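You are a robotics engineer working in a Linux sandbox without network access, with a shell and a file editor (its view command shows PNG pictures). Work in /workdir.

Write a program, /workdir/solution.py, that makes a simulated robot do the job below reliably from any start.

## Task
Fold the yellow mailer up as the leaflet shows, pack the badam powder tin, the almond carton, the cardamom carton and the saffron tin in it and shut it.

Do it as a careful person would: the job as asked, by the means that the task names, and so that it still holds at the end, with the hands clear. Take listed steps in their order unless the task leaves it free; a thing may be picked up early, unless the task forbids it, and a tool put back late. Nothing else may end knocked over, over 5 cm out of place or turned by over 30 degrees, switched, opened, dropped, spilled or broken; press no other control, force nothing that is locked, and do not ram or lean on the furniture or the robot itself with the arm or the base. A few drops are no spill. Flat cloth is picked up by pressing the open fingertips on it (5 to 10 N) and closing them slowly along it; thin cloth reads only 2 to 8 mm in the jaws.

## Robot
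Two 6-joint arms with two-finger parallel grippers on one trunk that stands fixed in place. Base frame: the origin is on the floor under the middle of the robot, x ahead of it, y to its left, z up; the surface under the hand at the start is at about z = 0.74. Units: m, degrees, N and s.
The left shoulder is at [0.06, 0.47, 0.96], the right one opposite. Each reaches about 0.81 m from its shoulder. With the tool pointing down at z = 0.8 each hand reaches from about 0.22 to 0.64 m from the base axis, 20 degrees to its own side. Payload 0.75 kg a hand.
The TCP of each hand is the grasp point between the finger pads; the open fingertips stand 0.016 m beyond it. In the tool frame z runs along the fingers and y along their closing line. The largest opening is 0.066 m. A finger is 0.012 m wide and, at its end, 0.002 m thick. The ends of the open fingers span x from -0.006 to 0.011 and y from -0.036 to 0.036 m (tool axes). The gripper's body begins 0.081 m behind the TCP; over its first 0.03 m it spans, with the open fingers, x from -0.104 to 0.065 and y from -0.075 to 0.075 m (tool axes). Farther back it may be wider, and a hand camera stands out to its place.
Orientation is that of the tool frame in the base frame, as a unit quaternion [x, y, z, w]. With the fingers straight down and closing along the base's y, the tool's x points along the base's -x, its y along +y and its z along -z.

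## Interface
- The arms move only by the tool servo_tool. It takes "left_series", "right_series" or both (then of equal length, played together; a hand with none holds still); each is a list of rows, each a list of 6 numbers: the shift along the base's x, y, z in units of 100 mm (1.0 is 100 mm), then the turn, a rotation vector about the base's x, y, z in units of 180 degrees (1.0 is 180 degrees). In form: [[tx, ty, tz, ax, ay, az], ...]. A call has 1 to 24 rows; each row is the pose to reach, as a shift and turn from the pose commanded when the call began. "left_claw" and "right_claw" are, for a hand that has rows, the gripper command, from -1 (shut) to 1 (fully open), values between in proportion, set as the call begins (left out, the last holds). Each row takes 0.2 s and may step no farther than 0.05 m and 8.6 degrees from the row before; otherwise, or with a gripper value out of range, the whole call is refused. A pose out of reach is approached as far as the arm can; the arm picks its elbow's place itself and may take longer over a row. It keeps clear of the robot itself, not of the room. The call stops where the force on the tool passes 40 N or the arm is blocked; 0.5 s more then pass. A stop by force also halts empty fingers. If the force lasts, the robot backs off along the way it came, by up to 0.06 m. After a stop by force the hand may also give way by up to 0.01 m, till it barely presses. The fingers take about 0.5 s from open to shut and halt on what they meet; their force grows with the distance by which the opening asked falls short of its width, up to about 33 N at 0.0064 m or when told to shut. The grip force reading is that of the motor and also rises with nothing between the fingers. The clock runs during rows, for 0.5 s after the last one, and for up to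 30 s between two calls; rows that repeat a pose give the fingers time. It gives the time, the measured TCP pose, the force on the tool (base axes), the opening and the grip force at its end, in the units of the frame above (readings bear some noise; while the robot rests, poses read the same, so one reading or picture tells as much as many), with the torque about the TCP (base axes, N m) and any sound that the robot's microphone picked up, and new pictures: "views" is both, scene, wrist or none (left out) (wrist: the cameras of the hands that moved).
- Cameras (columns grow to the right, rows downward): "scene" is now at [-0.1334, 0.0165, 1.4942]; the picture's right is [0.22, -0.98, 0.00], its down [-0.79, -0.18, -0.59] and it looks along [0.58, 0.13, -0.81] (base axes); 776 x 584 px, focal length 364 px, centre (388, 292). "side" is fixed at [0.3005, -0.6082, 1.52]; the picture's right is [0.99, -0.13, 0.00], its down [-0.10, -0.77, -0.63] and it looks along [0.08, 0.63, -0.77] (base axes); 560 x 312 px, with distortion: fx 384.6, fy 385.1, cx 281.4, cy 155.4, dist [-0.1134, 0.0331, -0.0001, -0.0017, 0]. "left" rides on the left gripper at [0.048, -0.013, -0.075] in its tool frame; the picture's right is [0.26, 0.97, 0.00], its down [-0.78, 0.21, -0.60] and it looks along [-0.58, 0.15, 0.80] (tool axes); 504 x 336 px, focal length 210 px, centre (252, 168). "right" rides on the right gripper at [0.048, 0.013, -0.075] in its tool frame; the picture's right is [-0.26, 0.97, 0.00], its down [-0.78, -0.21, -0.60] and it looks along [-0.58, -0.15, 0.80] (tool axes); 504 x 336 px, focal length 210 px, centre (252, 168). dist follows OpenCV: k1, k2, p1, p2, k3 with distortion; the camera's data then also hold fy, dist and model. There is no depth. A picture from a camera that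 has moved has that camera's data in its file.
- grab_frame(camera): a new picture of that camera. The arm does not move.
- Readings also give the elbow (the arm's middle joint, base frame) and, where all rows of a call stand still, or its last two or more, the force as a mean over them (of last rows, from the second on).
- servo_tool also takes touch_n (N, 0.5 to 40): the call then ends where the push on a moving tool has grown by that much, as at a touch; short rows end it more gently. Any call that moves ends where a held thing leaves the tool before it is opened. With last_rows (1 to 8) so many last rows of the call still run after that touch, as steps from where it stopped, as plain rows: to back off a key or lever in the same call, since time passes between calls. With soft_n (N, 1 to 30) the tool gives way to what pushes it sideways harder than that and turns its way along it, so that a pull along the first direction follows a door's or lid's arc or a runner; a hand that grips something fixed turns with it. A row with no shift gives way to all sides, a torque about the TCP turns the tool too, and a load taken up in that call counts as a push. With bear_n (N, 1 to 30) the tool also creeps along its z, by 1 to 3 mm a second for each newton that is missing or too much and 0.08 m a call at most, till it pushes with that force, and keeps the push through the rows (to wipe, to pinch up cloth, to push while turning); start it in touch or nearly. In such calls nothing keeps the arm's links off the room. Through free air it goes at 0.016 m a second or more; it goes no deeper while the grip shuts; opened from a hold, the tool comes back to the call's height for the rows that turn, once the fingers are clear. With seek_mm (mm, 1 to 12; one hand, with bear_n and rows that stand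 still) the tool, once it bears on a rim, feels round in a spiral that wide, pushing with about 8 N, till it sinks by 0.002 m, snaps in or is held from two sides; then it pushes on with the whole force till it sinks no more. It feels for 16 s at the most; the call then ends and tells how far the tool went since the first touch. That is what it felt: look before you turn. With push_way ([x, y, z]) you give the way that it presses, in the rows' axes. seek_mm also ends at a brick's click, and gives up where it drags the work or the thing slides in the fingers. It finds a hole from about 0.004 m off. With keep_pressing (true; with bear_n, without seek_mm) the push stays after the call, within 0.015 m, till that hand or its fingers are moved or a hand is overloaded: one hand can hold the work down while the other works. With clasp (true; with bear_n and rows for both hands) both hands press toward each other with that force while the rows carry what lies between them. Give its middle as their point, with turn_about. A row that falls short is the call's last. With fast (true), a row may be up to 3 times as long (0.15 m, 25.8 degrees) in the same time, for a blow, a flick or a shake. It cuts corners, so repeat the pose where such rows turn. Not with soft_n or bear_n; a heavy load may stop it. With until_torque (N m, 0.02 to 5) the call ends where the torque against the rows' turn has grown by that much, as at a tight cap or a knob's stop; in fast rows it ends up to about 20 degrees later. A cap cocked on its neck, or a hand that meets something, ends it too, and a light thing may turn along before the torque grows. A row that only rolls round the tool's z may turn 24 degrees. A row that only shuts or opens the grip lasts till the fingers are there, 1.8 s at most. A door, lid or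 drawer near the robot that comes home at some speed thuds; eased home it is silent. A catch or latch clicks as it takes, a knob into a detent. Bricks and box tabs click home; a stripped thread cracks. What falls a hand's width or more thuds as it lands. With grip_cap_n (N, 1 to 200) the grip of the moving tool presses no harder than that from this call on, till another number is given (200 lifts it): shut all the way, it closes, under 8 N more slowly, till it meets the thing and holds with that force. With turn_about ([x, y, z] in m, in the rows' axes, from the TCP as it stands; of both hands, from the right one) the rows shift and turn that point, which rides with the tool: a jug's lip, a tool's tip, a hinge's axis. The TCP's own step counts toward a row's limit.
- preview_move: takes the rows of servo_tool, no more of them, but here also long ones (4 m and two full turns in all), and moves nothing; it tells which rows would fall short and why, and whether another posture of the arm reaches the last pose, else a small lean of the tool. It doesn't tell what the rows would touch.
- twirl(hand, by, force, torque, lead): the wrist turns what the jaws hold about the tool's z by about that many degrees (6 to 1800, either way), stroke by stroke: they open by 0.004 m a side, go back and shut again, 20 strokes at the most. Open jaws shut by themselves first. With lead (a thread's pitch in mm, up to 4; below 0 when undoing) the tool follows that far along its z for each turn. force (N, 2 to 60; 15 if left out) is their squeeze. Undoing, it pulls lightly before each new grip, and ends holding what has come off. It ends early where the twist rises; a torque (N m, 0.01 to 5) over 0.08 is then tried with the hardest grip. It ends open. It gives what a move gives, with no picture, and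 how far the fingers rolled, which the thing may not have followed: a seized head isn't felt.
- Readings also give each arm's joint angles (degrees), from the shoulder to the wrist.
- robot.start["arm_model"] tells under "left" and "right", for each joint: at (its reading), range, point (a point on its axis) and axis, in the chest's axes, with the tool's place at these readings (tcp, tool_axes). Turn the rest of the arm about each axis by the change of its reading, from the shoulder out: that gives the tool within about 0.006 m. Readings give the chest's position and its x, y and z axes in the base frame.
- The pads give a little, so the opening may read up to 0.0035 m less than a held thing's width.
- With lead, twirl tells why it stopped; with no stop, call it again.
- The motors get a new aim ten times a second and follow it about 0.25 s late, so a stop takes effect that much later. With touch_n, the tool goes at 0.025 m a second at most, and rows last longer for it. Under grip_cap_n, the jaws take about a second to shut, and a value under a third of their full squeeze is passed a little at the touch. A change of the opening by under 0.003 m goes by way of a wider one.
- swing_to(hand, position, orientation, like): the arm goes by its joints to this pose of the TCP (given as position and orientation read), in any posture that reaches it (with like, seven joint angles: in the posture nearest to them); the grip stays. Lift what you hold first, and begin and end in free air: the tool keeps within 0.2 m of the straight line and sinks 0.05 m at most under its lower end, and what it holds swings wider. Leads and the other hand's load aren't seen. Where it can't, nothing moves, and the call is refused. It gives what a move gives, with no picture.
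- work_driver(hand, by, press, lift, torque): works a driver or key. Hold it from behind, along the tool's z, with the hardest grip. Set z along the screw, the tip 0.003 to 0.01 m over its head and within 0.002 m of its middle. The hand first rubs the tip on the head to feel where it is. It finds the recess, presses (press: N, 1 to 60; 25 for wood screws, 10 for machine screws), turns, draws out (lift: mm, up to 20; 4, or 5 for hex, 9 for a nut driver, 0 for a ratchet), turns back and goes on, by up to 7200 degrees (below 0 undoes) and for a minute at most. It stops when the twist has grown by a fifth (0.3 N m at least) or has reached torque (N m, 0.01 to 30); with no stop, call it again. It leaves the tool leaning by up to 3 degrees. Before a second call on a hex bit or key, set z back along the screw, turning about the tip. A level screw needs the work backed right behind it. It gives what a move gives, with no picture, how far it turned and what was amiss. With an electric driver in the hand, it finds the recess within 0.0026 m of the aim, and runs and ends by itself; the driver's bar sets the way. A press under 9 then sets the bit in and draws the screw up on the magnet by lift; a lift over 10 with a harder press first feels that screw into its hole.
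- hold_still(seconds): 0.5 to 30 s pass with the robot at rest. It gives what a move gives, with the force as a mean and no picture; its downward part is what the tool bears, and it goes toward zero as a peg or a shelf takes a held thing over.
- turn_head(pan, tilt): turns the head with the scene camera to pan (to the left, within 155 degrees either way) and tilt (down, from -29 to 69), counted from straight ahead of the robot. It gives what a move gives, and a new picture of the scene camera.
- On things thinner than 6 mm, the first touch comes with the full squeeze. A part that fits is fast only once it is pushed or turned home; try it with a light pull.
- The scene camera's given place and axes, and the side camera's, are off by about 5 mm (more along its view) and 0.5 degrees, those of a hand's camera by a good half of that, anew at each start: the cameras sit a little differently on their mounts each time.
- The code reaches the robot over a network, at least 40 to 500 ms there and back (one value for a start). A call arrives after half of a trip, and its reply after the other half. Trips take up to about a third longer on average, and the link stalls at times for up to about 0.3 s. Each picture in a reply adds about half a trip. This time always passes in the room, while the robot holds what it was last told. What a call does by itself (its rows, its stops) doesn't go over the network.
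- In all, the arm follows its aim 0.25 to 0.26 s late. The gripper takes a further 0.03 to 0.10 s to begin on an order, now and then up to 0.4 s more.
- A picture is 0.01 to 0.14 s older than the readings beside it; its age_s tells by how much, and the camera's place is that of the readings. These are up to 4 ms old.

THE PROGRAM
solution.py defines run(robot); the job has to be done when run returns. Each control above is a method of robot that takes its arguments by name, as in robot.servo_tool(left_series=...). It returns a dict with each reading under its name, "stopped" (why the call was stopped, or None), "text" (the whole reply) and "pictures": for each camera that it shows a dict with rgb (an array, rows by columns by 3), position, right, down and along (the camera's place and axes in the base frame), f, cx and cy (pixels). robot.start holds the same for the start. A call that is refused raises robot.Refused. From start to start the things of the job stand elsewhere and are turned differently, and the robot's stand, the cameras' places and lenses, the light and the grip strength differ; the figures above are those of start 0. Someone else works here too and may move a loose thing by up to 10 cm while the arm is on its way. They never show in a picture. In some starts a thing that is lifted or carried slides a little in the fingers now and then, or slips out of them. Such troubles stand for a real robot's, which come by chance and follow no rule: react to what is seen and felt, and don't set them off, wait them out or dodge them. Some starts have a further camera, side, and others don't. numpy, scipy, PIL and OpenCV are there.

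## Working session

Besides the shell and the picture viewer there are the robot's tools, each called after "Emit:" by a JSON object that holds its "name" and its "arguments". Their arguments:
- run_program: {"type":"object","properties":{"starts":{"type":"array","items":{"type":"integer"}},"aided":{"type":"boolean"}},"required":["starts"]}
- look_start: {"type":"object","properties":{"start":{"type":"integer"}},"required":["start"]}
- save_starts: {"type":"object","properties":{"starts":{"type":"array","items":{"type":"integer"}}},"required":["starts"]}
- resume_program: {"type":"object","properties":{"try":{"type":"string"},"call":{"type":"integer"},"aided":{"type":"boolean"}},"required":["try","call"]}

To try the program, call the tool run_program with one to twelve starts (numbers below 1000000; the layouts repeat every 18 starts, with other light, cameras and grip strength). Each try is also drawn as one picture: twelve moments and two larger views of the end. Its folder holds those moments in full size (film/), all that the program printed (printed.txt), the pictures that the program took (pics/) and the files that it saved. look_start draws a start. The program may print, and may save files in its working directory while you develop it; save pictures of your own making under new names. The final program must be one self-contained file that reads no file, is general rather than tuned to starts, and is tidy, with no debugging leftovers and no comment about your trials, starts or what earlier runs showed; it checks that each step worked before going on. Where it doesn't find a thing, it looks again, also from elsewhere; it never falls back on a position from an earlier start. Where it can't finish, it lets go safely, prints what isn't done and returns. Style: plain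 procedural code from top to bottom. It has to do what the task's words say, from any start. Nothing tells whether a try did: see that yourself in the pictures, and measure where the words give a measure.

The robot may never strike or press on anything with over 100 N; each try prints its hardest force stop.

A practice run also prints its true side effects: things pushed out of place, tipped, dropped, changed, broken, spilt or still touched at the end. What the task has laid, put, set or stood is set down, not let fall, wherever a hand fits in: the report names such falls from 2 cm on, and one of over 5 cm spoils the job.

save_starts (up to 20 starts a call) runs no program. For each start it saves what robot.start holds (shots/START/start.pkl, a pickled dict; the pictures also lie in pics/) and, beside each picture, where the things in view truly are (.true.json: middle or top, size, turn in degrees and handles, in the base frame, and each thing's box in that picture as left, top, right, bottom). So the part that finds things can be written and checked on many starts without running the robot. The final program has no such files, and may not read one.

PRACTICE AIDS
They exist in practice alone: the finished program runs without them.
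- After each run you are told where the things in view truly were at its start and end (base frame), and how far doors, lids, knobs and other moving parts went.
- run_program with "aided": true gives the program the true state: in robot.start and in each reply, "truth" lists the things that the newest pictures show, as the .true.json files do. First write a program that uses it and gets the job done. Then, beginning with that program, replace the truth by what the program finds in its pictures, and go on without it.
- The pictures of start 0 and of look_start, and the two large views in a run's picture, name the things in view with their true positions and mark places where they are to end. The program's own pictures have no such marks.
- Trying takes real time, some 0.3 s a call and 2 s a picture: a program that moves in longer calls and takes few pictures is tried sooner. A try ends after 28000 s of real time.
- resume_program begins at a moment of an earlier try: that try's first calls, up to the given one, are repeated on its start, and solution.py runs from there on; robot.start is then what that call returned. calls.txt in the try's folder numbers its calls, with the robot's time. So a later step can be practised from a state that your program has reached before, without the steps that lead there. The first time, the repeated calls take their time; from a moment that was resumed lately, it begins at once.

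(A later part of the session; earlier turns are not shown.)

```bash
cd /workdir && cat src/e_fold.py
```

```text
# Folding the walls

def behind(name, point, angles, lean, yaw=0, width=0, gap=0, lean_along=(0, 0)):
    """The pose that puts the outer fingertip behind this point of a panel, the fingers leaning over its crease."""
    inward, b = -np.r_[PANELS[name][2], 0], np.radians(lean)
    tip = spot(name, np.r_[point, -gap], angles)
    middle = tip + (width / 2 + 1) * (inward * np.cos(b) + [0, 0, np.sin(b)])
    return at(*middle, *(lean * inward[:2] + lean_along), yaw)


def holding(name, point, angles, slant, near_yaw):
    """The pose that pinches a panel at this point of the flat blank, the fingers aimed at its crease but for the slant."""
    R = rz(box['yaw']) @ panel_frames(angles)[name][0]
    z, y = R @ rz(slant) @ -np.r_[PANELS[name][2], 0], R[:, 2]
    tip = at(*spot(name, np.r_[point, CARD / 2], angles))[:3]
    poses = [pose_of(tip, np.c_[np.cross(k * y, z), k * y, z], near_yaw) for k in (1, -1)]
    return min(poses, key=lambda pose: abs(pose[5] - near_yaw))


def pinch(poses, name):
    """Bring the open fingers round a panel and shut them on it."""
    move(poses, step=8)
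    move(poses, grip=dict.fromkeys(poses, 0))
    say(name, *poses)
    if not all(1.2 < opening(hand) < 6 for hand in poses):
        raise Failed(f'the {name} is not between the fingers')


def by_front_wall(hand, angle):
    s = SIDE[hand]
    return holding('front wall', (-110, 60 * s), {'front wall': angle}, -22 * s, 90 * s)


def hold_front_wall(hand):
    pose = by_front_wall(hand, box['front wall'])
    move({hand: [turned(hand, pose), drawn_back(pose, 70), drawn_back(pose, 40)]}, grip={hand: 30})
    pinch({hand: pose}, 'front wall')


def poses_on_way(goal, pose):
    """What a pose that rides on the mailer passes through when the mailer goes to this place."""
    first, poses = dict(box), []
    for box['x'], box['y'], box['yaw'] in np.linspace([box[key] for key in PLACE], goal, 6):
        poses.append(pose())
    box.update(first)
    return np.array(poses)


def slide_blank(goal):
    """Slide the blank over the table under both hands' fingertips, and make up for what the arms lag."""
    flat = box['back wall'] < 10
    spots = {hand: (15 + 1.5 * s * box['yaw'], 130, 3.5, 0, -8, -90) if flat else (-14, 90, 4, 7, -20, -90) for hand, s in SIDE.items()}
    paths = {hand: poses_on_way(goal, lambda: on(hand, *spots[hand])) for hand in SIDE}
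    press({hand: paths[hand][0] for hand in SIDE}, 6)
    for path in paths.values():
        way = (path[-1] - path[0])[:2]
        path += (6 + 4 * max(-way[0], 0) / (np.linalg.norm(way) + 1)) * PUSH
    move(paths, step=4, swing=2)
    box.update(zip(PLACE, goal))
    move({hand: paths[hand][-1] + (paths[hand][-1] - read_pose(hand)) * [1, 1, 0, 0, 0, 0, 0] for hand in SIDE}, step=3)
    say('slid', *SIDE)
    move({hand: np.r_[read_pose(hand)[:2], paths[hand][-1][2:6], 0] for hand in SIDE}, step=5)
    rise(SIDE, 90)


def slide_by_front_wall(goal):
    hold_front_wall('right')
    move({'right': poses_on_way(goal, lambda: by_front_wall('right', box['front wall'])) + 2 * UP}, step=8, swing=2)
    box.update(zip(PLACE, goal))
    say('slid', 'right')
    move({'right': by_front_wall('right', box['front wall'])})
    let_go('right', 50, 30)
    rise(SIDE, 120)


def at_edge(hand, name, edge, out, height, lean=10):
    return behind(name, np.add(edge, [0, SIDE[hand] * out]), {}, lean, 0, 48, -height)


def curl(hand, name, edge):
    """Press a fingertip against a flat side panel's edge and lift it by friction till the card keeps a bend."""
    def path(*steps):
        return {hand: [at_edge(hand, name, edge, *step) for step in steps]}

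    move(path((6, 90), (6, 8)), grip={hand: 48})
    move(path((5, -0.5), (-9, -0.5)), step=3)
    move(path((-10, 10), (-12, 20), (-16, 30, 15), (-19, 37, 20)), step=3)
    say('curled', hand)
    move(path((8, 30, 28)), step=15)


def slip_under(hand, name, edge):
    def path(*steps):
        return {hand: [at_edge(hand, name, edge, *step, 32) for step in steps]}

    move(path((9, 50), (9, 8)), grip={hand: 48})
    move(path((7, 2), (-12, 2), (-17, 26)), step=3)


def ear_edge(hand, end):
    return 96 * PANELS[end + ' wall'][2][0], 166.2 * SIDE[hand]


def curl_ear(hand, end):
    other = OTHER[hand]
    press({other: on(other, ear_edge(hand, end)[0], 50, CARD, 0, -20, -90)})
    curl(hand, f'{hand} {end} ear', ear_edge(hand, end))
    rise(SIDE, 90)


def swing_by_ear(hand, end, holder, slant, steps):
    """Swing the front or back wall up by its ear, through steps of the wall's and the ear's angle."""
    wall, ear = f'{end} wall', f'{hand} {end} ear'

    def by_ear(angle, bend):
        return holding(ear, np.multiply(ear_edge(hand, end), [1.04, 0.85]), {wall: angle, ear: bend}, slant, angle)

    press({OTHER[hand]: at(*holder)})
    slip_under(hand, ear, ear_edge(hand, end))
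    move({hand: by_ear(0, 42)}, step=4)
    pinch({hand: by_ear(0, 42)}, ear)
    move({hand: [by_ear(*step) for step in steps]}, step=4, swing=3, dwell=10)
    say('swung', hand)
    let_go(hand, 80)
    rise(SIDE, 100)


def fold_front_wall():
    """Push the front wall far over with a fingertip while the other hand holds the base down."""
    wall = 'front wall'

    def pushing(angle, gap=0):
        lean, sideways = np.interp(angle, [25, 45, 110], [25, 30, 15]), np.interp(angle, [30, 90], [0, -20])
        return behind(wall, (np.interp(angle, [60, 90], [-117, -122]), 35), {wall: angle}, lean, -90, 24, gap, (0, sideways))

    press({'right': at(40, -20, 5, 3, 33, 90)}, 12)
    under = [behind(wall, (u, 35), {}, 22, -90, 24, -height) for u, height in ((-134, 70), (-134, 25), (-130, 4), (-119, 5))]
    move({'left': under[:2]}, grip={'left': 24})
    move({'left': under[2:]}, step=3)
    say('under', 'left')
    move({'left': [pushing(angle) for angle in np.linspace(25, 90, 5)]}, step=5, grip={'left': 24})
    say('90', 'left')
    move({'left': [pushing(angle) for angle in np.linspace(90, 154, 6)]}, step=3)
    say('over', 'left')
    ask('hold_still', seconds=10)
    move({'left': [pushing(angle) for angle in np.linspace(154, 85, 6)]}, step=10)
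    rise(SIDE, 100)
    say('front')


def fold_back_wall():
    """Lead the back wall far over by the lid's wing while the other hand holds the side flap down."""
    wing = 'right lid wing'

    def by_wing(angle):
        bend = np.interp(angle, [90, 140], [0, -9])
        return holding(wing, (222, -128), {'back wall': angle, 'lid': bend, wing: bend}, 15, angle - 180)

    first = box['back wall']
    press({'left': at(-30, 195, 5, 0, -35, -90)})
    move({'right': [drawn_back(by_wing(first), 55) + 10 * UP, drawn_back(by_wing(first), 45)]}, grip={'right': 50})
    pinch({'right': by_wing(first)}, wing)
    move({'right': [by_wing(angle) for angle in np.linspace(first, 159, 16)]}, step=10, swing=4)
    say('over', 'right')
    ask('hold_still', seconds=20)
    move({'right': [by_wing(angle) for angle in np.linspace(157, 88, 8)]}, step=15, swing=5)
    let_go('right')
    rise(SIDE, 100)
    say('back')


def ear_push(hand, end, angle):
    """The pose that puts the shut fingertips behind an ear at this angle, the hand clear of the lid's wing and the goods."""
    if end == 'front':
        along, slope = -96, (8, -20, 90)
    else:
        courses = [-10, -10, 5, 26], [-41, -43, -47, -42], [110, 110, 92, 90]
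        along, slope = 99, [np.interp(angle, [-35, 0, 50, 110], course) for course in courses]
    ear = f'{hand} {end} ear'
    u, v, w = spot(ear, np.array([along, SIDE[hand] * 151, -2]), {end + ' wall': 81, ear: angle})
    return on(hand, u, abs(v), w, *slope)


def fold_ear(hand, end):
    """Push an ear well past square while the other hand holds the base and keeps the wall from leaning in."""
    press({OTHER[hand]: on(OTHER[hand], -41, 55, CARD, 7, -12, 90) if end == 'front' else on(OTHER[hand], 4, 55, CARD, 0, -12, 90)})
    say('held')
    first = ear_push(hand, end, np.clip(1.3 * box[f'{hand} {end} ear'] - 18, -58, -35))
    move({hand: [turned(hand, first), first + on(hand, 0, 45, 60) - at(0, 0, 0), first]}, grip={hand: 0})
    move({hand: [ear_push(hand, end, angle) for angle in np.linspace(-10, 40, 3)]}, step=6)
    say(end, hand)
    move({hand: [ear_push(hand, end, angle) for angle in np.linspace(40, 132, 6)]}, step=6)
    say(end, hand)
    ask('hold_still', seconds=10)
    last = ear_push(hand, end, 70)
    move({hand: [ear_push(hand, end, 100), last, drawn_back(last, 80), on(hand, 0, 230, 110, 0, -20, 90)]}, step=15)
    rise(SIDE, 110)


def side_angles(hand, *angles):
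    return dict(zip((hand + ' outer wall', hand + ' wall top', hand + ' inner wall'), angles))


def side_lift(hand, angle):
    angles = side_angles(hand, angle, angle / 2, angle / 2)
    lean, lean_u = np.interp(angle, [30, 70], [32, 20]), np.interp(angle, [20, 70], [0, 20])
    return behind(hand + ' inner wall', (-angle / 5, 227 * SIDE[hand]), angles, lean, 0, 48, 0, (lean_u, 0))


def astride(hand, height, width):
    return on(hand, -22, 110.5 - width / 2, height, 17)


def tilted(pose, hand, angle):
    """Where a pose that rides on the mailer is when the mailer is rolled up over the edge of this hand's side flap."""
    pivot, R = on(hand, 0, 238, 0)[:3], turn(-rz(box['yaw'])[:, 0] * SIDE[hand] * angle)
    return pose_of(pivot + R @ (pose[:3] - pivot), R @ axes_of(pose), pose[5])


def hold_back_wall(hand):
    """Pinch the lid at its root from the side, and keep the back wall upright and the mailer in place by it."""
    def by_lid(angle):
        return holding('lid', (142, 84 * SIDE[hand]), {'back wall': angle}, 75 * SIDE[hand], -90 * SIDE[hand])

    first = by_lid(box['back wall'])
    move({hand: [turned(hand, first), drawn_back(first, 100) + 20 * UP, drawn_back(first, 75)]}, grip={hand: 45})
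    pinch({hand: first}, 'lid')
    move({hand: [first + 7 * PUSH, by_lid(89) + 7 * PUSH]}, step=3, swing=2.5)


def raise_side(hand):
    """Tilt the mailer so that a finger gets under the side flap, and swing the flap up."""
    other, flap, edge = OTHER[hand], hand + ' inner wall', (-10, 238.3 * SIDE[hand])
    level, beside = by_front_wall(other, box['front wall']), [at_edge(hand, flap, edge, 12, height, 32) for height in (60, 8)]
    hold_front_wall(other)
    move({hand: [turned(hand, beside[0]), *beside]}, grip={hand: 48})
    move({other: tilted(level, other, 5)}, step=4)
    say('tilted', other)
    move({hand: [at_edge(hand, flap, edge, out, 3, 32) for out in (8, -9)]}, step=4)
    move({other: [level, level + 6 * PUSH]}, step=4, swing=2.5)
    say('under', hand, other)
    move({hand: at_edge(hand, flap, edge, -17, 26, 32)}, step=4)
    move({hand: [side_lift(hand, angle) for angle in np.linspace(14, 76, 8)]}, step=8)
    say('lifted', hand, other)
    move({hand: [side_lift(hand, angle) for angle in (70, 55, 40)] + [drawn_back(side_lift(hand, 40), 50)]}, step=15)
    move({other: by_front_wall(other, 91) + 6 * PUSH}, step=3, swing=2.5)
    say('upright', other)
    box['front wall'] = 87
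    let_go(other, 50, 30)
    rise(SIDE, 120)


def roll_side(hand):
    """Push the wall up with the outer finger while the inner one leads the inner wall over the ears and down inside."""
    path = [on(hand, -32, v, w, 10, -lean) for v, w, lean in (
        (265, 140, 14), (255, 85, 30), (225, 66, 38), (155, 68, 50), (124, 66, 52), (102, 65, 38), (84, 56, 26))]
    move({hand: path[:3]}, grip={hand: 62})
    move({hand: path[3:]}, step=8, swing=4)
    say('level', hand)
    move({hand: on(hand, -25, 86.5, 45, 15, -5)}, step=5, grip={hand: 50})
    say('over', hand)
    for height, width in ((43, 42), (29, 37), (19, 34), (14, 28)):
        move({hand: astride(hand, height, width)}, step=5, grip={hand: width})
        say(width, hand)


def seat_tabs(hand, clicks):
    """Squeeze the wall till the tabs are over their slots, and stroke it down with a light grip till they click."""
    for attempt in range(4):
        move({hand: astride(hand, 15, 12)}, step=5, dwell=3, grip={hand: 0})
        say(tab(hand), hand)
        if opening(hand) < 11:
            break
        move({hand: astride(hand, 13, opening(hand))}, grip={hand: opening(hand) + 6})
    pose = astride(hand, 32, 12)
    move({hand: astride(hand, 15, 12)}, grip={hand: 15})
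    move({hand: pose}, step=5)
    for squeeze in (200, 2):
        move({hand: pose}, dwell=2, grip={hand: 0}, squeeze=squeeze)
    say(tab(hand), hand)
    for depth in range(6, 27, 4):
        if now['clicks'] < clicks:
            move({hand: pose - depth * UP}, step=2)
            say(tab(hand), hand)
    move({hand: read_pose(hand)}, step=5, grip={hand: 30})
    move({hand: drawn_back(pose, 70)})


def press_wall(hand):
    """Press a rolled wall's tabs all the way home."""
    top = on(hand, -12, 103.5, 66, 17, 0, 60)
    move({hand: [turned(hand, top), top + 60 * UP, top + 8 * UP]}, grip={hand: 0})
    move({hand: [top, top + 12 * PUSH]}, step=4, swing=2.5)
    say(tab(hand), hand)
    rise([hand], 120)
```

```bash
cd /workdir && cat src/c_see.py && cat work/L.py && cat work/dry.py && cat src/dev.py
```

```text
# Seeing the mailer

ERROR_SPREAD = np.array([1.2, 0.5, 0.5, 3.5, 3.5, 3.5, 16, 12, 2, 3, 3, 4, 0.3, 0.3, 0.3])
TABLE_COLOUR = np.array([65, 88, 80])
PLACE = ['x', 'y', 'yaw']
NEAR, MIDWAY, FAR = (338, 0, 0), (355, 0, 0), (435, 0, 0)
HEAD_TILT = 54


def shifted(camera, change):
    return dict(camera, p=camera['p'] + change[:3], R=turn(change[3:]) @ camera['R'])


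def mounted(camera, errors):
    p, R = true_tool(camera['name'], camera['q'], errors)
    return dict(camera, p=p + R @ (camera['mount'][0] + errors[9:12]), R=R @ turn(errors[12:]) @ camera['mount'][1])


def project(camera, points):
    d = (points - camera['p']) @ camera['R']
    return d[..., :2] / np.maximum(d[..., 2:], 5) * camera['f'] + camera['centre']


def sample(image, pixels):
    pixels = np.asarray(pixels, np.float32)
    return cv2.remap(image, pixels[..., 0], pixels[..., 1], cv2.INTER_LINEAR)


def level_grid(x, y, height):
    return np.dstack(np.meshgrid(x, y, TABLE + height, indexing='ij'))


def view_of(name):
    """The newest picture of a camera, its colours balanced on the table, with the camera's corrected place."""
    picture = now['pictures'][name]
    camera = dict(name=name, f=picture['f'], centre=np.array([picture['cx'], picture['cy']]) - 0.5,
                  p=1000 * np.array(picture['position']), R=np.array([picture['right'], picture['down'], picture['along']]).T)
    if name in SIDE:
        q = read_joints(name)
        p, R = forward(name, q)[:2]
        camera = mounted(dict(camera, q=q, mount=((camera['p'] - p) @ R, R.T @ camera['R'])), arm[name]['errors'])
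    else:
        camera = shifted(camera, now['head error'])
    rgb = picture['rgb'].astype(np.float32)
    if name not in now['gains']:
        seen = sample(rgb[:180] if name in SIDE else rgb, project(camera, level_grid(np.arange(220, 660, 8), np.arange(-390, 290, 8), 0)))
        table = seen[(seen[..., 1] > 1.05 * seen[..., 0]) & (seen[..., 2] > 0.7 * seen[..., 1]) & (seen[..., 1] > 40)]
        if len(table) > 200:
            now['gains'][name] = np.float32(TABLE_COLOUR / np.median(table, 0))
    rgb *= now['gains'].get(name, 1)
    (r, g, b), light = cv2.split(rgb), rgb.sum(2) + 20
    yellow = cv2.GaussianBlur((np.minimum(r, 2.5 * g - 1.1 * r) - b) / light, (0, 0), 0.7)
    green = cv2.GaussianBlur((g - r) / light, (0, 0), 1)
    bare = (yellow < 0.1) & ((green > 0.04) | (light > 270))
    return dict(camera, rgb=rgb, green=green, warm=r - b, card=np.float32(yellow > 0.2) - bare)


def silhouette(camera, state, shrink=1):
    mask = np.zeros(camera['card'][::shrink, ::shrink].shape, np.uint8)
    for corners in placed(FACES, state).values():
        pixels = np.int32(16 / shrink * project(camera, corners.reshape(-1, 3)))
        cv2.fillConvexPoly(mask, cv2.convexHull(pixels), 1, shift=4)
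    return mask


def normals(rim):
    across = (rim[:, 2] - rim[:, 0])[:, ::-1] * [1, -1]
    return across / (np.linalg.norm(across, axis=1, keepdims=True) + 1e-9)


def match_edges(camera, state, reach):
    """Points of the mailer's outline by panel, where its edge is seen near each, and the outline's normals there."""
    pixels = project(camera, np.vstack(list(placed(RIMS, state).values())))
    mask = np.float32(silhouette(camera, state))
    normal = normals(pixels)
    across = ((pixels[:, 1] - pixels[:, 0]) * normal).sum(1)
    beside = sample(mask, pixels[:, :2].mean(1)[:, None] + (normal * (abs(across)[:, None] / 2 + 2.5))[:, None] * [[-1], [1]])
    outward = np.round(beside[:, 0] - beside[:, 1])
    normal *= outward[:, None]
    outer = np.arange(len(pixels)), np.int32(across * outward > 0)
    k = np.arange(-reach - 3, reach + 3.1, 0.5)
    line = pixels[outer][:, None] + normal[:, None] * k[:, None]
    card, level = sample(camera['card'], line), sample(camera['warm'], line)
    fall = level[:, 4:-8] - level[:, 8:-4]
    score = fall * (card[:, :-12] > 0.5) * (card[:, 12:] < -0.5)
    weight = np.maximum(fall, 0) ** 2 * (abs(np.arange(fall.shape[1]) - score.argmax(1)[:, None]) <= 4)
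    found = pixels[outer] + normal * ((weight * k[6:-6]).sum(1) / (weight.sum(1) + 1e-9))[:, None]
    good = score.max(1) > 4
    flat, owner = np.vstack(list(RIMS.values()))[outer], np.repeat(list(RIMS), [len(rim) for rim in RIMS.values()])
    return {name: flat[good & (owner == name)] for name in RIMS}, found[good], normal[good]


def edge_misfit(camera, state, matches):
    points, found, normal = matches
    return ((project(camera, np.vstack(list(placed(points, state).values()))) - found) * normal).sum(1)


def fit_camera(camera, reaches, stiffness):
    """The shift and turn of a camera that put the mailer's outline on the edges seen, and how well they do."""
    change = np.zeros(6)
    for reach in reaches:
        matches = match_edges(shifted(camera, change), box, reach)
        hold = np.maximum(stiffness, np.repeat([reach / 10 if reach > 10 else 0, 0], 3))
        fit = least_squares(lambda x: np.r_[edge_misfit(shifted(camera, x), box, matches), x * hold],
                            change, loss='cauchy', f_scale=reach / 6)
        change = fit.x
    return change, fit.jac.T @ fit.jac, abs(fit.fun[:-6]) < 0.7


def fit_arm(hand, sightings):
    """The joint offsets, shift of the arm and error of the camera's mount that explain the sightings."""
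    def misfit(errors):
        parts = [errors / ERROR_SPREAD]
        for seen, weight in sightings:
            model = mounted(seen, errors)
            parts.append(weight @ np.r_[model['p'] - seen['p'], turn_vector(model['R'] @ seen['R'].T)])
        return np.concatenate(parts)

    arm[hand]['errors'] = least_squares(misfit, arm[hand]['errors'], loss='soft_l1', x_scale=ERROR_SPREAD).x


def fit_mailer(cameras, reaches=(8, 5, 3, 3), folds=()):
    """Fit the mailer's place and these folds to its outline; gives the share of the outline that is explained."""
    names = PLACE + list(folds)
    first = np.array([box[name] for name in names])
    hold = np.r_[0.01, 0.01, 0.01, np.full(len(folds), 0.3)]

    def misfit(values):
        state = dict(box, **dict(zip(names, values)))
        return np.concatenate([(values - first) * hold] + [edge_misfit(camera, state, mine) for camera, mine in zip(cameras, matches)])

    for reach in reaches:
        matches = [match_edges(camera, box, reach) for camera in cameras]
        fit = least_squares(misfit, [box[name] for name in names], loss='cauchy', f_scale=reach / 5, max_nfev=8)
        box.update(zip(names, fit.x))
    return (abs(fit.fun[len(names):]) < 1).sum() / max(len(fit.fun) - len(names), 80)


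def scan_fold(cameras, name, reach):
    """Set a fold to the angle within reach that agrees best with the pictures."""
    for changes in (np.arange(-reach, reach + 1, 3), (-1, 0, 1)):
        box[name] += max(changes, key=lambda change: agreement(cameras, {**box, name: box[name] + change}) - 0.05 * abs(change))


def mailer_lies_still(tolerance):
    """Whether the head camera's newest picture shows the mailer where it was; if not, its new place is taken."""
    camera, before = view_of('scene'), dict(box)
    found = fit_mailer([camera]) > 0.6 or find_mailer(camera, before['yaw'] + np.arange(-45, 46, 3))
    if not found or max(abs(box[key] - before[key]) for key in PLACE) < tolerance:
        box.update(before)
    return box == before


def head_views():
    """Pictures of the table from the head camera, each with the hands and the head elsewhere."""
    for pan, x, y in ((0, 340, 420), (15, 300, 340), (-15, 400, 460), (0, 300, 450)):
        yaws = {hand: (np.clip(arm[hand]['pose'][5], -140, 140), 0) for hand in SIDE}
        move({hand: [[x, s * y, 950, 0, 0, yaw, 0] for yaw in yaws[hand]] for hand, s in SIDE.items()}, grip=dict.fromkeys(SIDE, 66))
        ask('turn_head', pan=pan, tilt=HEAD_TILT)
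        camera = view_of('scene')
        if pan:
            ask('turn_head', pan=0, tilt=HEAD_TILT)
        yield camera


def calibrate():
    """Learn each arm's true geometry from how its camera sees the flat blank."""
    stations = [(350, 200, 110, 0, 0, -90), (350, 150, 70, 0, 0, -45), (300, 125, 70, 0, 0, 0), (350, 140, 70, 25, 10, 0),
                (400, 120, 70, 0, 0, 70), (400, 110, 60, -20, -35, 0), (440, 110, 70, -12, -45, -90), (480, 130, 70, -20, -20, -90),
                (440, 140, 70, 0, 0, -135), (420, 120, 70, 0, -15, -180), (340, 150, 60, 20, 5, -90)]
    sightings = {hand: [] for hand in SIDE}
    for count, (x, y, height, lean_x, lean_y, yaw) in enumerate(2 * stations, 1):
        move({hand: [x, s * y + box['y'] / 2, TABLE + height, lean_x, s * lean_y, s * yaw, 0] for hand, s in SIDE.items()},
             dwell=1, views='both')
        for hand in SIDE if mailer_lies_still(1.5) else ():
            camera = view_of(hand)
            change, information, close = fit_camera(camera, (40, 30, 20, 12, 8, 5, 4, 4), 0.05)
            if close.sum() > 40 and close.mean() > 0.6:
                spread = np.linalg.inv(information) + np.diag(np.repeat([0.3, 0.05], 3) ** 2)
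                sightings[hand].append((shifted(camera, change), np.linalg.cholesky(np.linalg.inv(spread)).T))
                fit_arm(hand, sightings[hand])
        if count >= len(stations) and min(map(len, sightings.values())) >= 7:
            say([len(mine) for mine in sightings.values()])
            return
    raise Failed('the hand cameras do not see the blank well enough')


def looking(hand):
    return on(hand, -10, 215, 140, 0, -14, -90)


def three_views():
    move({hand: [np.r_[looking(hand)[:5], arm[hand]['pose'][5], 0], looking(hand)] for hand in SIDE},
         dwell=1, views='both', grip=dict.fromkeys(SIDE, 66))
    return [view_of(name) for name in ('scene', *SIDE)]


def look(expected=None):
    """Measure the mailer's place and folds with all three cameras; the folds expected to have changed are searched widely."""
    measure(three_views(), expected or {})
    seen(now['quality'])


def coverage(cameras, state):
    """How well the pictures show card where this state has card."""
    return sum(camera['card'][::2, ::2][silhouette(camera, state, 2) > 0].sum() for camera in cameras)


def darkness(camera, state, edges):
    """How much darker than the card beside them these cut edges look, where they are in sight against card."""
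    pixels = project(camera, edges)
    line = pixels[:, :2].mean(1)[:, None] + normals(pixels)[:, None] * [[-3], [0], [3]]
    red, on_card = np.log(sample(camera['rgb'], line)[..., 0] + 20), (sample(camera['card'], line)[:, ::2] > 0.5).all(1)
    return np.minimum(red.max(1) - red[:, 1], 0.4)[on_card & in_sight(camera, state, edges[:, :2].mean(1))]


def loose(name):
    """Whether a fold is worth measuring: not locked, not too narrow and not hidden inside."""
    parent = PANELS[name][0]
    hidden = parent.endswith(('lid', 'top')) and box[parent] > 72
    return not (name in locked or name.endswith('top') or hidden)


def measure(cameras, expected):
    before = dict(box)
    box.update(expected)
    if fit_mailer(cameras[:1], (16, 8, 4)) < 0.5 and not find_mailer(cameras[0], before['yaw'] + np.arange(-45, 46, 3)):
        box.update({key: before[key] for key in PLACE})
    fit_mailer(cameras, (10, 5))
    stages = [{name: before[name] + share * (angle - before[name]) for name, angle in expected.items()}
              for share in np.linspace(0, 1.2, 37)]
    box.update(max(stages, key=lambda stage: agreement(cameras, {**box, **stage})))
    for name in filter(loose, expected):
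        scan_fold(cameras, name, 39)
    now['quality'] = fit_mailer(cameras, (10, 6, 4, 3), [name for name in PANELS if box[name] and loose(name)])
    for name, panel in PANELS.items():
        if name.endswith('ear') and box[panel[0]] > 60 and loose(name):
            scan_fold(cameras, name, 15)


def find_mailer(camera, yaws):
    """Search the table for the mailer's shape, as it is folded now."""
    x, y = np.arange(100, 660, 4), np.arange(-560, 560, 4)
    card, around = sample(camera['card'], project(camera, level_grid(x, y, CARD))), np.arange(-336, 337, 4)
    best, guess, patch = 0, dict(box), project(camera, level_grid(around + box['x'], around + box['y'], CARD))
    for yaw in yaws:
        shape = sample(np.float32(silhouette(camera, dict(guess, yaw=yaw))), patch)
        score = cv2.filter2D(card, -1, shape / shape.sum(), borderType=cv2.BORDER_CONSTANT)
        if score.max() > best:
            best, (i, j) = score.max(), np.unravel_index(score.argmax(), score.shape)
            box.update(x=x[i], y=y[j], yaw=yaw)
    return fit_mailer([camera]) > 0.6


def in_sight(camera, state, points):
    """Which of these points no panel hides from the camera."""
    seen = np.ones(len(points), bool)
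    for name, (R, t) in panel_frames(state).items():
        eye, mine, corners = (camera['p'] - t) @ R - [0, 0, CARD / 2], (points - t) @ R - [0, 0, CARD / 2], FACES[name][0, :, :2]
        through = (mine + (eye - mine) * mine[:, 2:] / (mine[:, 2:] - eye[2] + 1e-9))[:, :2]
        seen &= ~((mine[:, 2] * np.sign(eye[2]) < -2) & ((through > corners.min(0)) & (through < corners.max(0))).all(1))
    return seen


def agreement(cameras, state):
    edges = np.vstack(list(placed(CUT_EDGES, state).values()))
    return 0.015 * coverage(cameras, state) + sum((darkness(camera, state, edges) - 0.1).sum() for camera in cameras)


import glob,pickle,sys
for _f in sorted(glob.glob('/workdir/src/[a-z]_*.py')): exec(compile(open(_f).read(),_f,'exec'))
np.set_printoptions(precision=2,suppress=True,linewidth=200)
def load(run): return pickle.load(open(glob.glob(f'/workdir/runs/{run}'+('' if '_' in run else '_*')+'/log.pkl')[0],'rb'))
# kinematic dry run of the folding steps under random calibration errors
exec(open('/workdir/work/L.py').read())
def say(*a):pass
def tab(h):return ''
Q=[]
def move(paths,**k):
    rows=rows_through({h:np.vstack([arm[h]['pose'],p]) for h,p in paths.items()},30,8)
    for h in rows: arm[h].update(rows[h][-1]);Q.extend(np.r_[r['q'],SIDE[h],in_box(r['pose']),r['pose'][3:6]] for r in rows[h])
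def ask(*a,**k):pass
def sync(h):pass
def opening(h):return 2
def read_pose(h):return arm[h]['pose']
now['clicks']=0
def slide_to(g):pass
seat=seat_tabs
def seat_tabs(h,c): seat(h,0)
S=[('slide',338,lambda:slide_blank((405,0,0))),('curlb',338,lambda:curl_ear('right','back')),('swingb',338,lambda:swing_by_ear('right','back',(10,-10,5,32,-12,-90),30,((20,40),(40,32),(60,20),(80,5),(102,-9)))),
('curlf',435,lambda:curl_ear('left','front')),('swingf',435,lambda:swing_by_ear('left','front',(-30,-20,4,0,25,90),8,((18,42),(38,44)))),('front',435,fold_front_wall),('sl2',435,lambda:slide_by_front_wall(MIDWAY)),('back',360,fold_back_wall),
('earf',435,lambda:fold_ear('left','front')),('earb',435,lambda:fold_ear('left','back')),('raise',435,lambda:raise_side('left')),('top',435,lambda:press_wall('left')),('roll',435,lambda:roll_side('left')),('flap',435,crease_flap),('hold',435,lambda:hold_back_wall('left')),('look',435,lambda:move({'left':on('left', -25, 90, 135, 0, 0, -90)})),('lid',435,shut_lid),('lid2',435,lambda:(box.update({'lid':rng.uniform(0,25),'left lid wing':46,'right lid wing':50}),shut_lid()))]
rng=np.random.default_rng(0)
for name,x,f in S:
    if sys.argv[1:] and name not in sys.argv: continue
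    out=[];fails=[]
    for k in range(40):
        box.update(x=x+rng.uniform(-16,16),y=rng.uniform(-14,14),yaw=rng.uniform(-5,5));box.update({'back wall':46 if name=='back' else 78,'front wall':78});Q.clear()
        for h in SIDE:
            arm[h].update(errors=np.load('/workdir/work/errors.npy')[rng.integers(40)],pose=looking(h),play=np.zeros(6));q_=joints_for(h,looking(h));arm[h].update(q=q_,sent=forward(h,q_)[:2])
        try: f();q=np.array(Q);out.append([q[:,2].min(),-abs(q[:,3]).max(),q[:,4].min(),-q[:,4].max(),-abs(q[:,5]).max()])
        except Failed as e: fails.append(str(e))
    print(name,abs(np.min(out,0)).round() if out else '',len(fails),fails[:3],q[q[:,4].argmin()][6:].round() if out else "")
import pickle,glob,copy,time,traceback
np.set_printoptions(precision=1,suppress=True,linewidth=200)
LOG=[];TRUTH={};N=[0];_ask=ask;TAG=['']
def note(r):
    for t in r.get('truth') or []: TRUTH[t['name'].replace('yellow mailer ','')]=dict(t,n=N[0])
def snap(): return copy.deepcopy(dict(arm=arm,now={k:v for k,v in now.items() if k not in('robot','reply','pictures')},box=box,places=places,locked=locked,packed=packed))
def ask(control,**a):
    if LOG and LOG[-1]['n']==N[0]: LOG[-1].setdefault('after',snap())
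    r=_ask(control,**a);N[0]+=1;note(r)
    for k in r:
        if not k.startswith(('left_','right_','chest','head','clock','stopped','text','pictures','truth','arm_model','stops so','taken')) and 'joints allow' not in k: print(N[0],k,r[k])
    if r.get('stopped'): print(N[0],'STOP',r['stopped'][:90])
    LOG.append(dict(n=N[0],state=snap(),tag=TAG[0],r={k:v for k,v in r.items() if k!='arm_model'}))
    return r
def mark(t):
    TAG[0]=t;print('MARK',N[0],t)
    if LOG: LOG[-1]['state']=snap()
def restore(robot,run,n):
    L=pickle.load(open(f'/workdir/runs/{run}/log.pkl','rb'))
    for l in L:
        if l['n']<=n: N[0]=l['n'];note(l['r']);LOG.append(dict(l,r={k:v for k,v in l['r'].items() if k!='pictures'}));st=l.get('after',l['state'])
    LOG[-1].pop('after',None)
    arm.update(copy.deepcopy(st['arm']));now.update(copy.deepcopy(st['now']),robot=robot,reply=robot.start);box.update(copy.deepcopy(st['box']));places.update(st.get('places',{}));now['pictures']={};locked.update(st.get('locked',()));packed.update(st.get('packed',()))
    for h in SIDE: arm[h].setdefault('synced',True);arm[h].setdefault('loaded',False)
    now.setdefault('clicks',0)
def tbox():
    A=[0];t=TRUTH['yellow mailer'];Bq=[complex(*t['centre'][:2])*1000]
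    for n,uv in {'left outer wall':108.2j,'right outer wall':-108.2j,'back wall':66.5,'front wall':-66.5}.items():
        if n in TRUTH and TRUTH[n]['n']==t['n']: A.append(uv);Bq.append(complex(*TRUTH[n]['pivot'][:2])*1000)
    A=np.array(A);Bq=np.array(Bq);r=((Bq-Bq.mean())*np.conj(A-A.mean())).sum()+3000*np.exp(1j*np.radians((t['yaw']+180)%180-90));r/=abs(r);c=Bq.mean()-r*A.mean()
    return np.array([c.real,c.imag,np.degrees(np.angle(r))])
def ang(n): return TRUTH[n]['now']
LAST={}
def angles(tag=''):
    t=TRUTH['yellow mailer'];cur={''.join(w[0] for w in n.split()):t['now'] for n,t in sorted(TRUTH.items()) if 'now' in t}
    cur.update(x=t['centre'][0]*1000,y=t['centre'][1]*1000,z=t['centre'][2]*1000-741,yaw=t['yaw']+90,tilt=t['tilt'])
    ch={k:v for k,v in cur.items() if abs(v-LAST.get(k,0))>1.5};LAST.update(ch)
    print(N[0],tag,' '.join('%s:%.0f'%kv for kv in ch.items()),end=' ')
def angles_old(tag=''):
    t=TRUTH['yellow mailer']
    print(' ',N[0],tag,'box',*[round(v*1000) for v in t['centre']],round(t['yaw']+90),t['tilt'],' '.join(''.join(w[0] for w in n.split())+':%.0f'%t['now']+('?' if t['n']!=N[0] else '') for n,t in sorted(TRUTH.items()) if abs(t.get('now',0))>1.9))
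def show(h,tag=''):
    r=now['reply'];print('|',h[0],'off',*(in_box(read_pose(h))-in_box(arm[h]['pose'])).round().astype(int),'F%.0f'%np.linalg.norm(r[h+'_wrist_force']),'w%.1f'%opening(h),end=' ')
def run(robot):
    import sys
    out=sys.stdout;sys.stdout=open('out.txt','w')
    try: main(robot)
    except Failed as e: print('ERR',e)
    except Exception: print(traceback.format_exc()[-600:])
    finally:
        sys.stdout.close();sys.stdout=out
        LOG[-1].setdefault('after',snap());pickle.dump(LOG,open('log.pkl','wb'))
def mine(p):
    t,b=now['frame'];return np.r_[rz(b[2]-t[2])[:2,:2]@(p[:2]-t[:2])+b[:2],p[2]+b[2]-t[2]]
def anchor(): now['frame']=tbox(),np.array([box[k] for k in PLACE])
def seen(q):
    bad=['%s %.0f/%.0f'%(''.join(w[0] for w in n.split()),box[n],ang(n)) for n in PANELS if n in TRUTH and TRUTH[n]['n']==N[0] and abs(box[n]-ang(n))>4]
    say('LOOK q%.2f e%s %s;'%(q,np.array([box[k] for k in PLACE])-mine(tbox()),','.join(bad)))
def sighted(name,place):
    e=None
    if place is not None and name in TRUTH: e=place-mine(np.array(find(name)));e[2]=wrapped(e[2],180)*('cart' in name)
    print(N[0],name[:4],e,'c%.2f %.2f %.2f t%.2f'%now['match'])


def say(tag,*hands):
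    angles(tag)
    if LOG: LOG[-1]['state']=snap()
    for h in hands: show(h)
    print()
def peek(): ask('grab_frame',camera='scene')
def tab(h):
    o,t,i=[np.radians(ang(h+n)) for n in(' outer wall',' wall top',' inner wall')]
    return 'tab v%.1f z%.1f g%.0f'%(108.2+63.1*np.cos(o)+6.8*np.cos(o+t)+64.1*np.cos(o+t+i),1.4+63.1*np.sin(o)+6.8*np.sin(o+t)+64.1*np.sin(o+t+i),now['reply'][h+'_gripper_force'])
def find(name):
    t=TRUTH[name];return t['centre'][0]*1000,t['centre'][1]*1000,t['yaw']
def goods():
    print(*['%s %s y%.0f t%s'%(n[:3],in_box(np.array(TRUTH[n]['centre'])*1000).round(),wrapped(TRUTH[n]['yaw']-box['yaw'],180),TRUTH[n]['tilt']) for n in GOODS])
```

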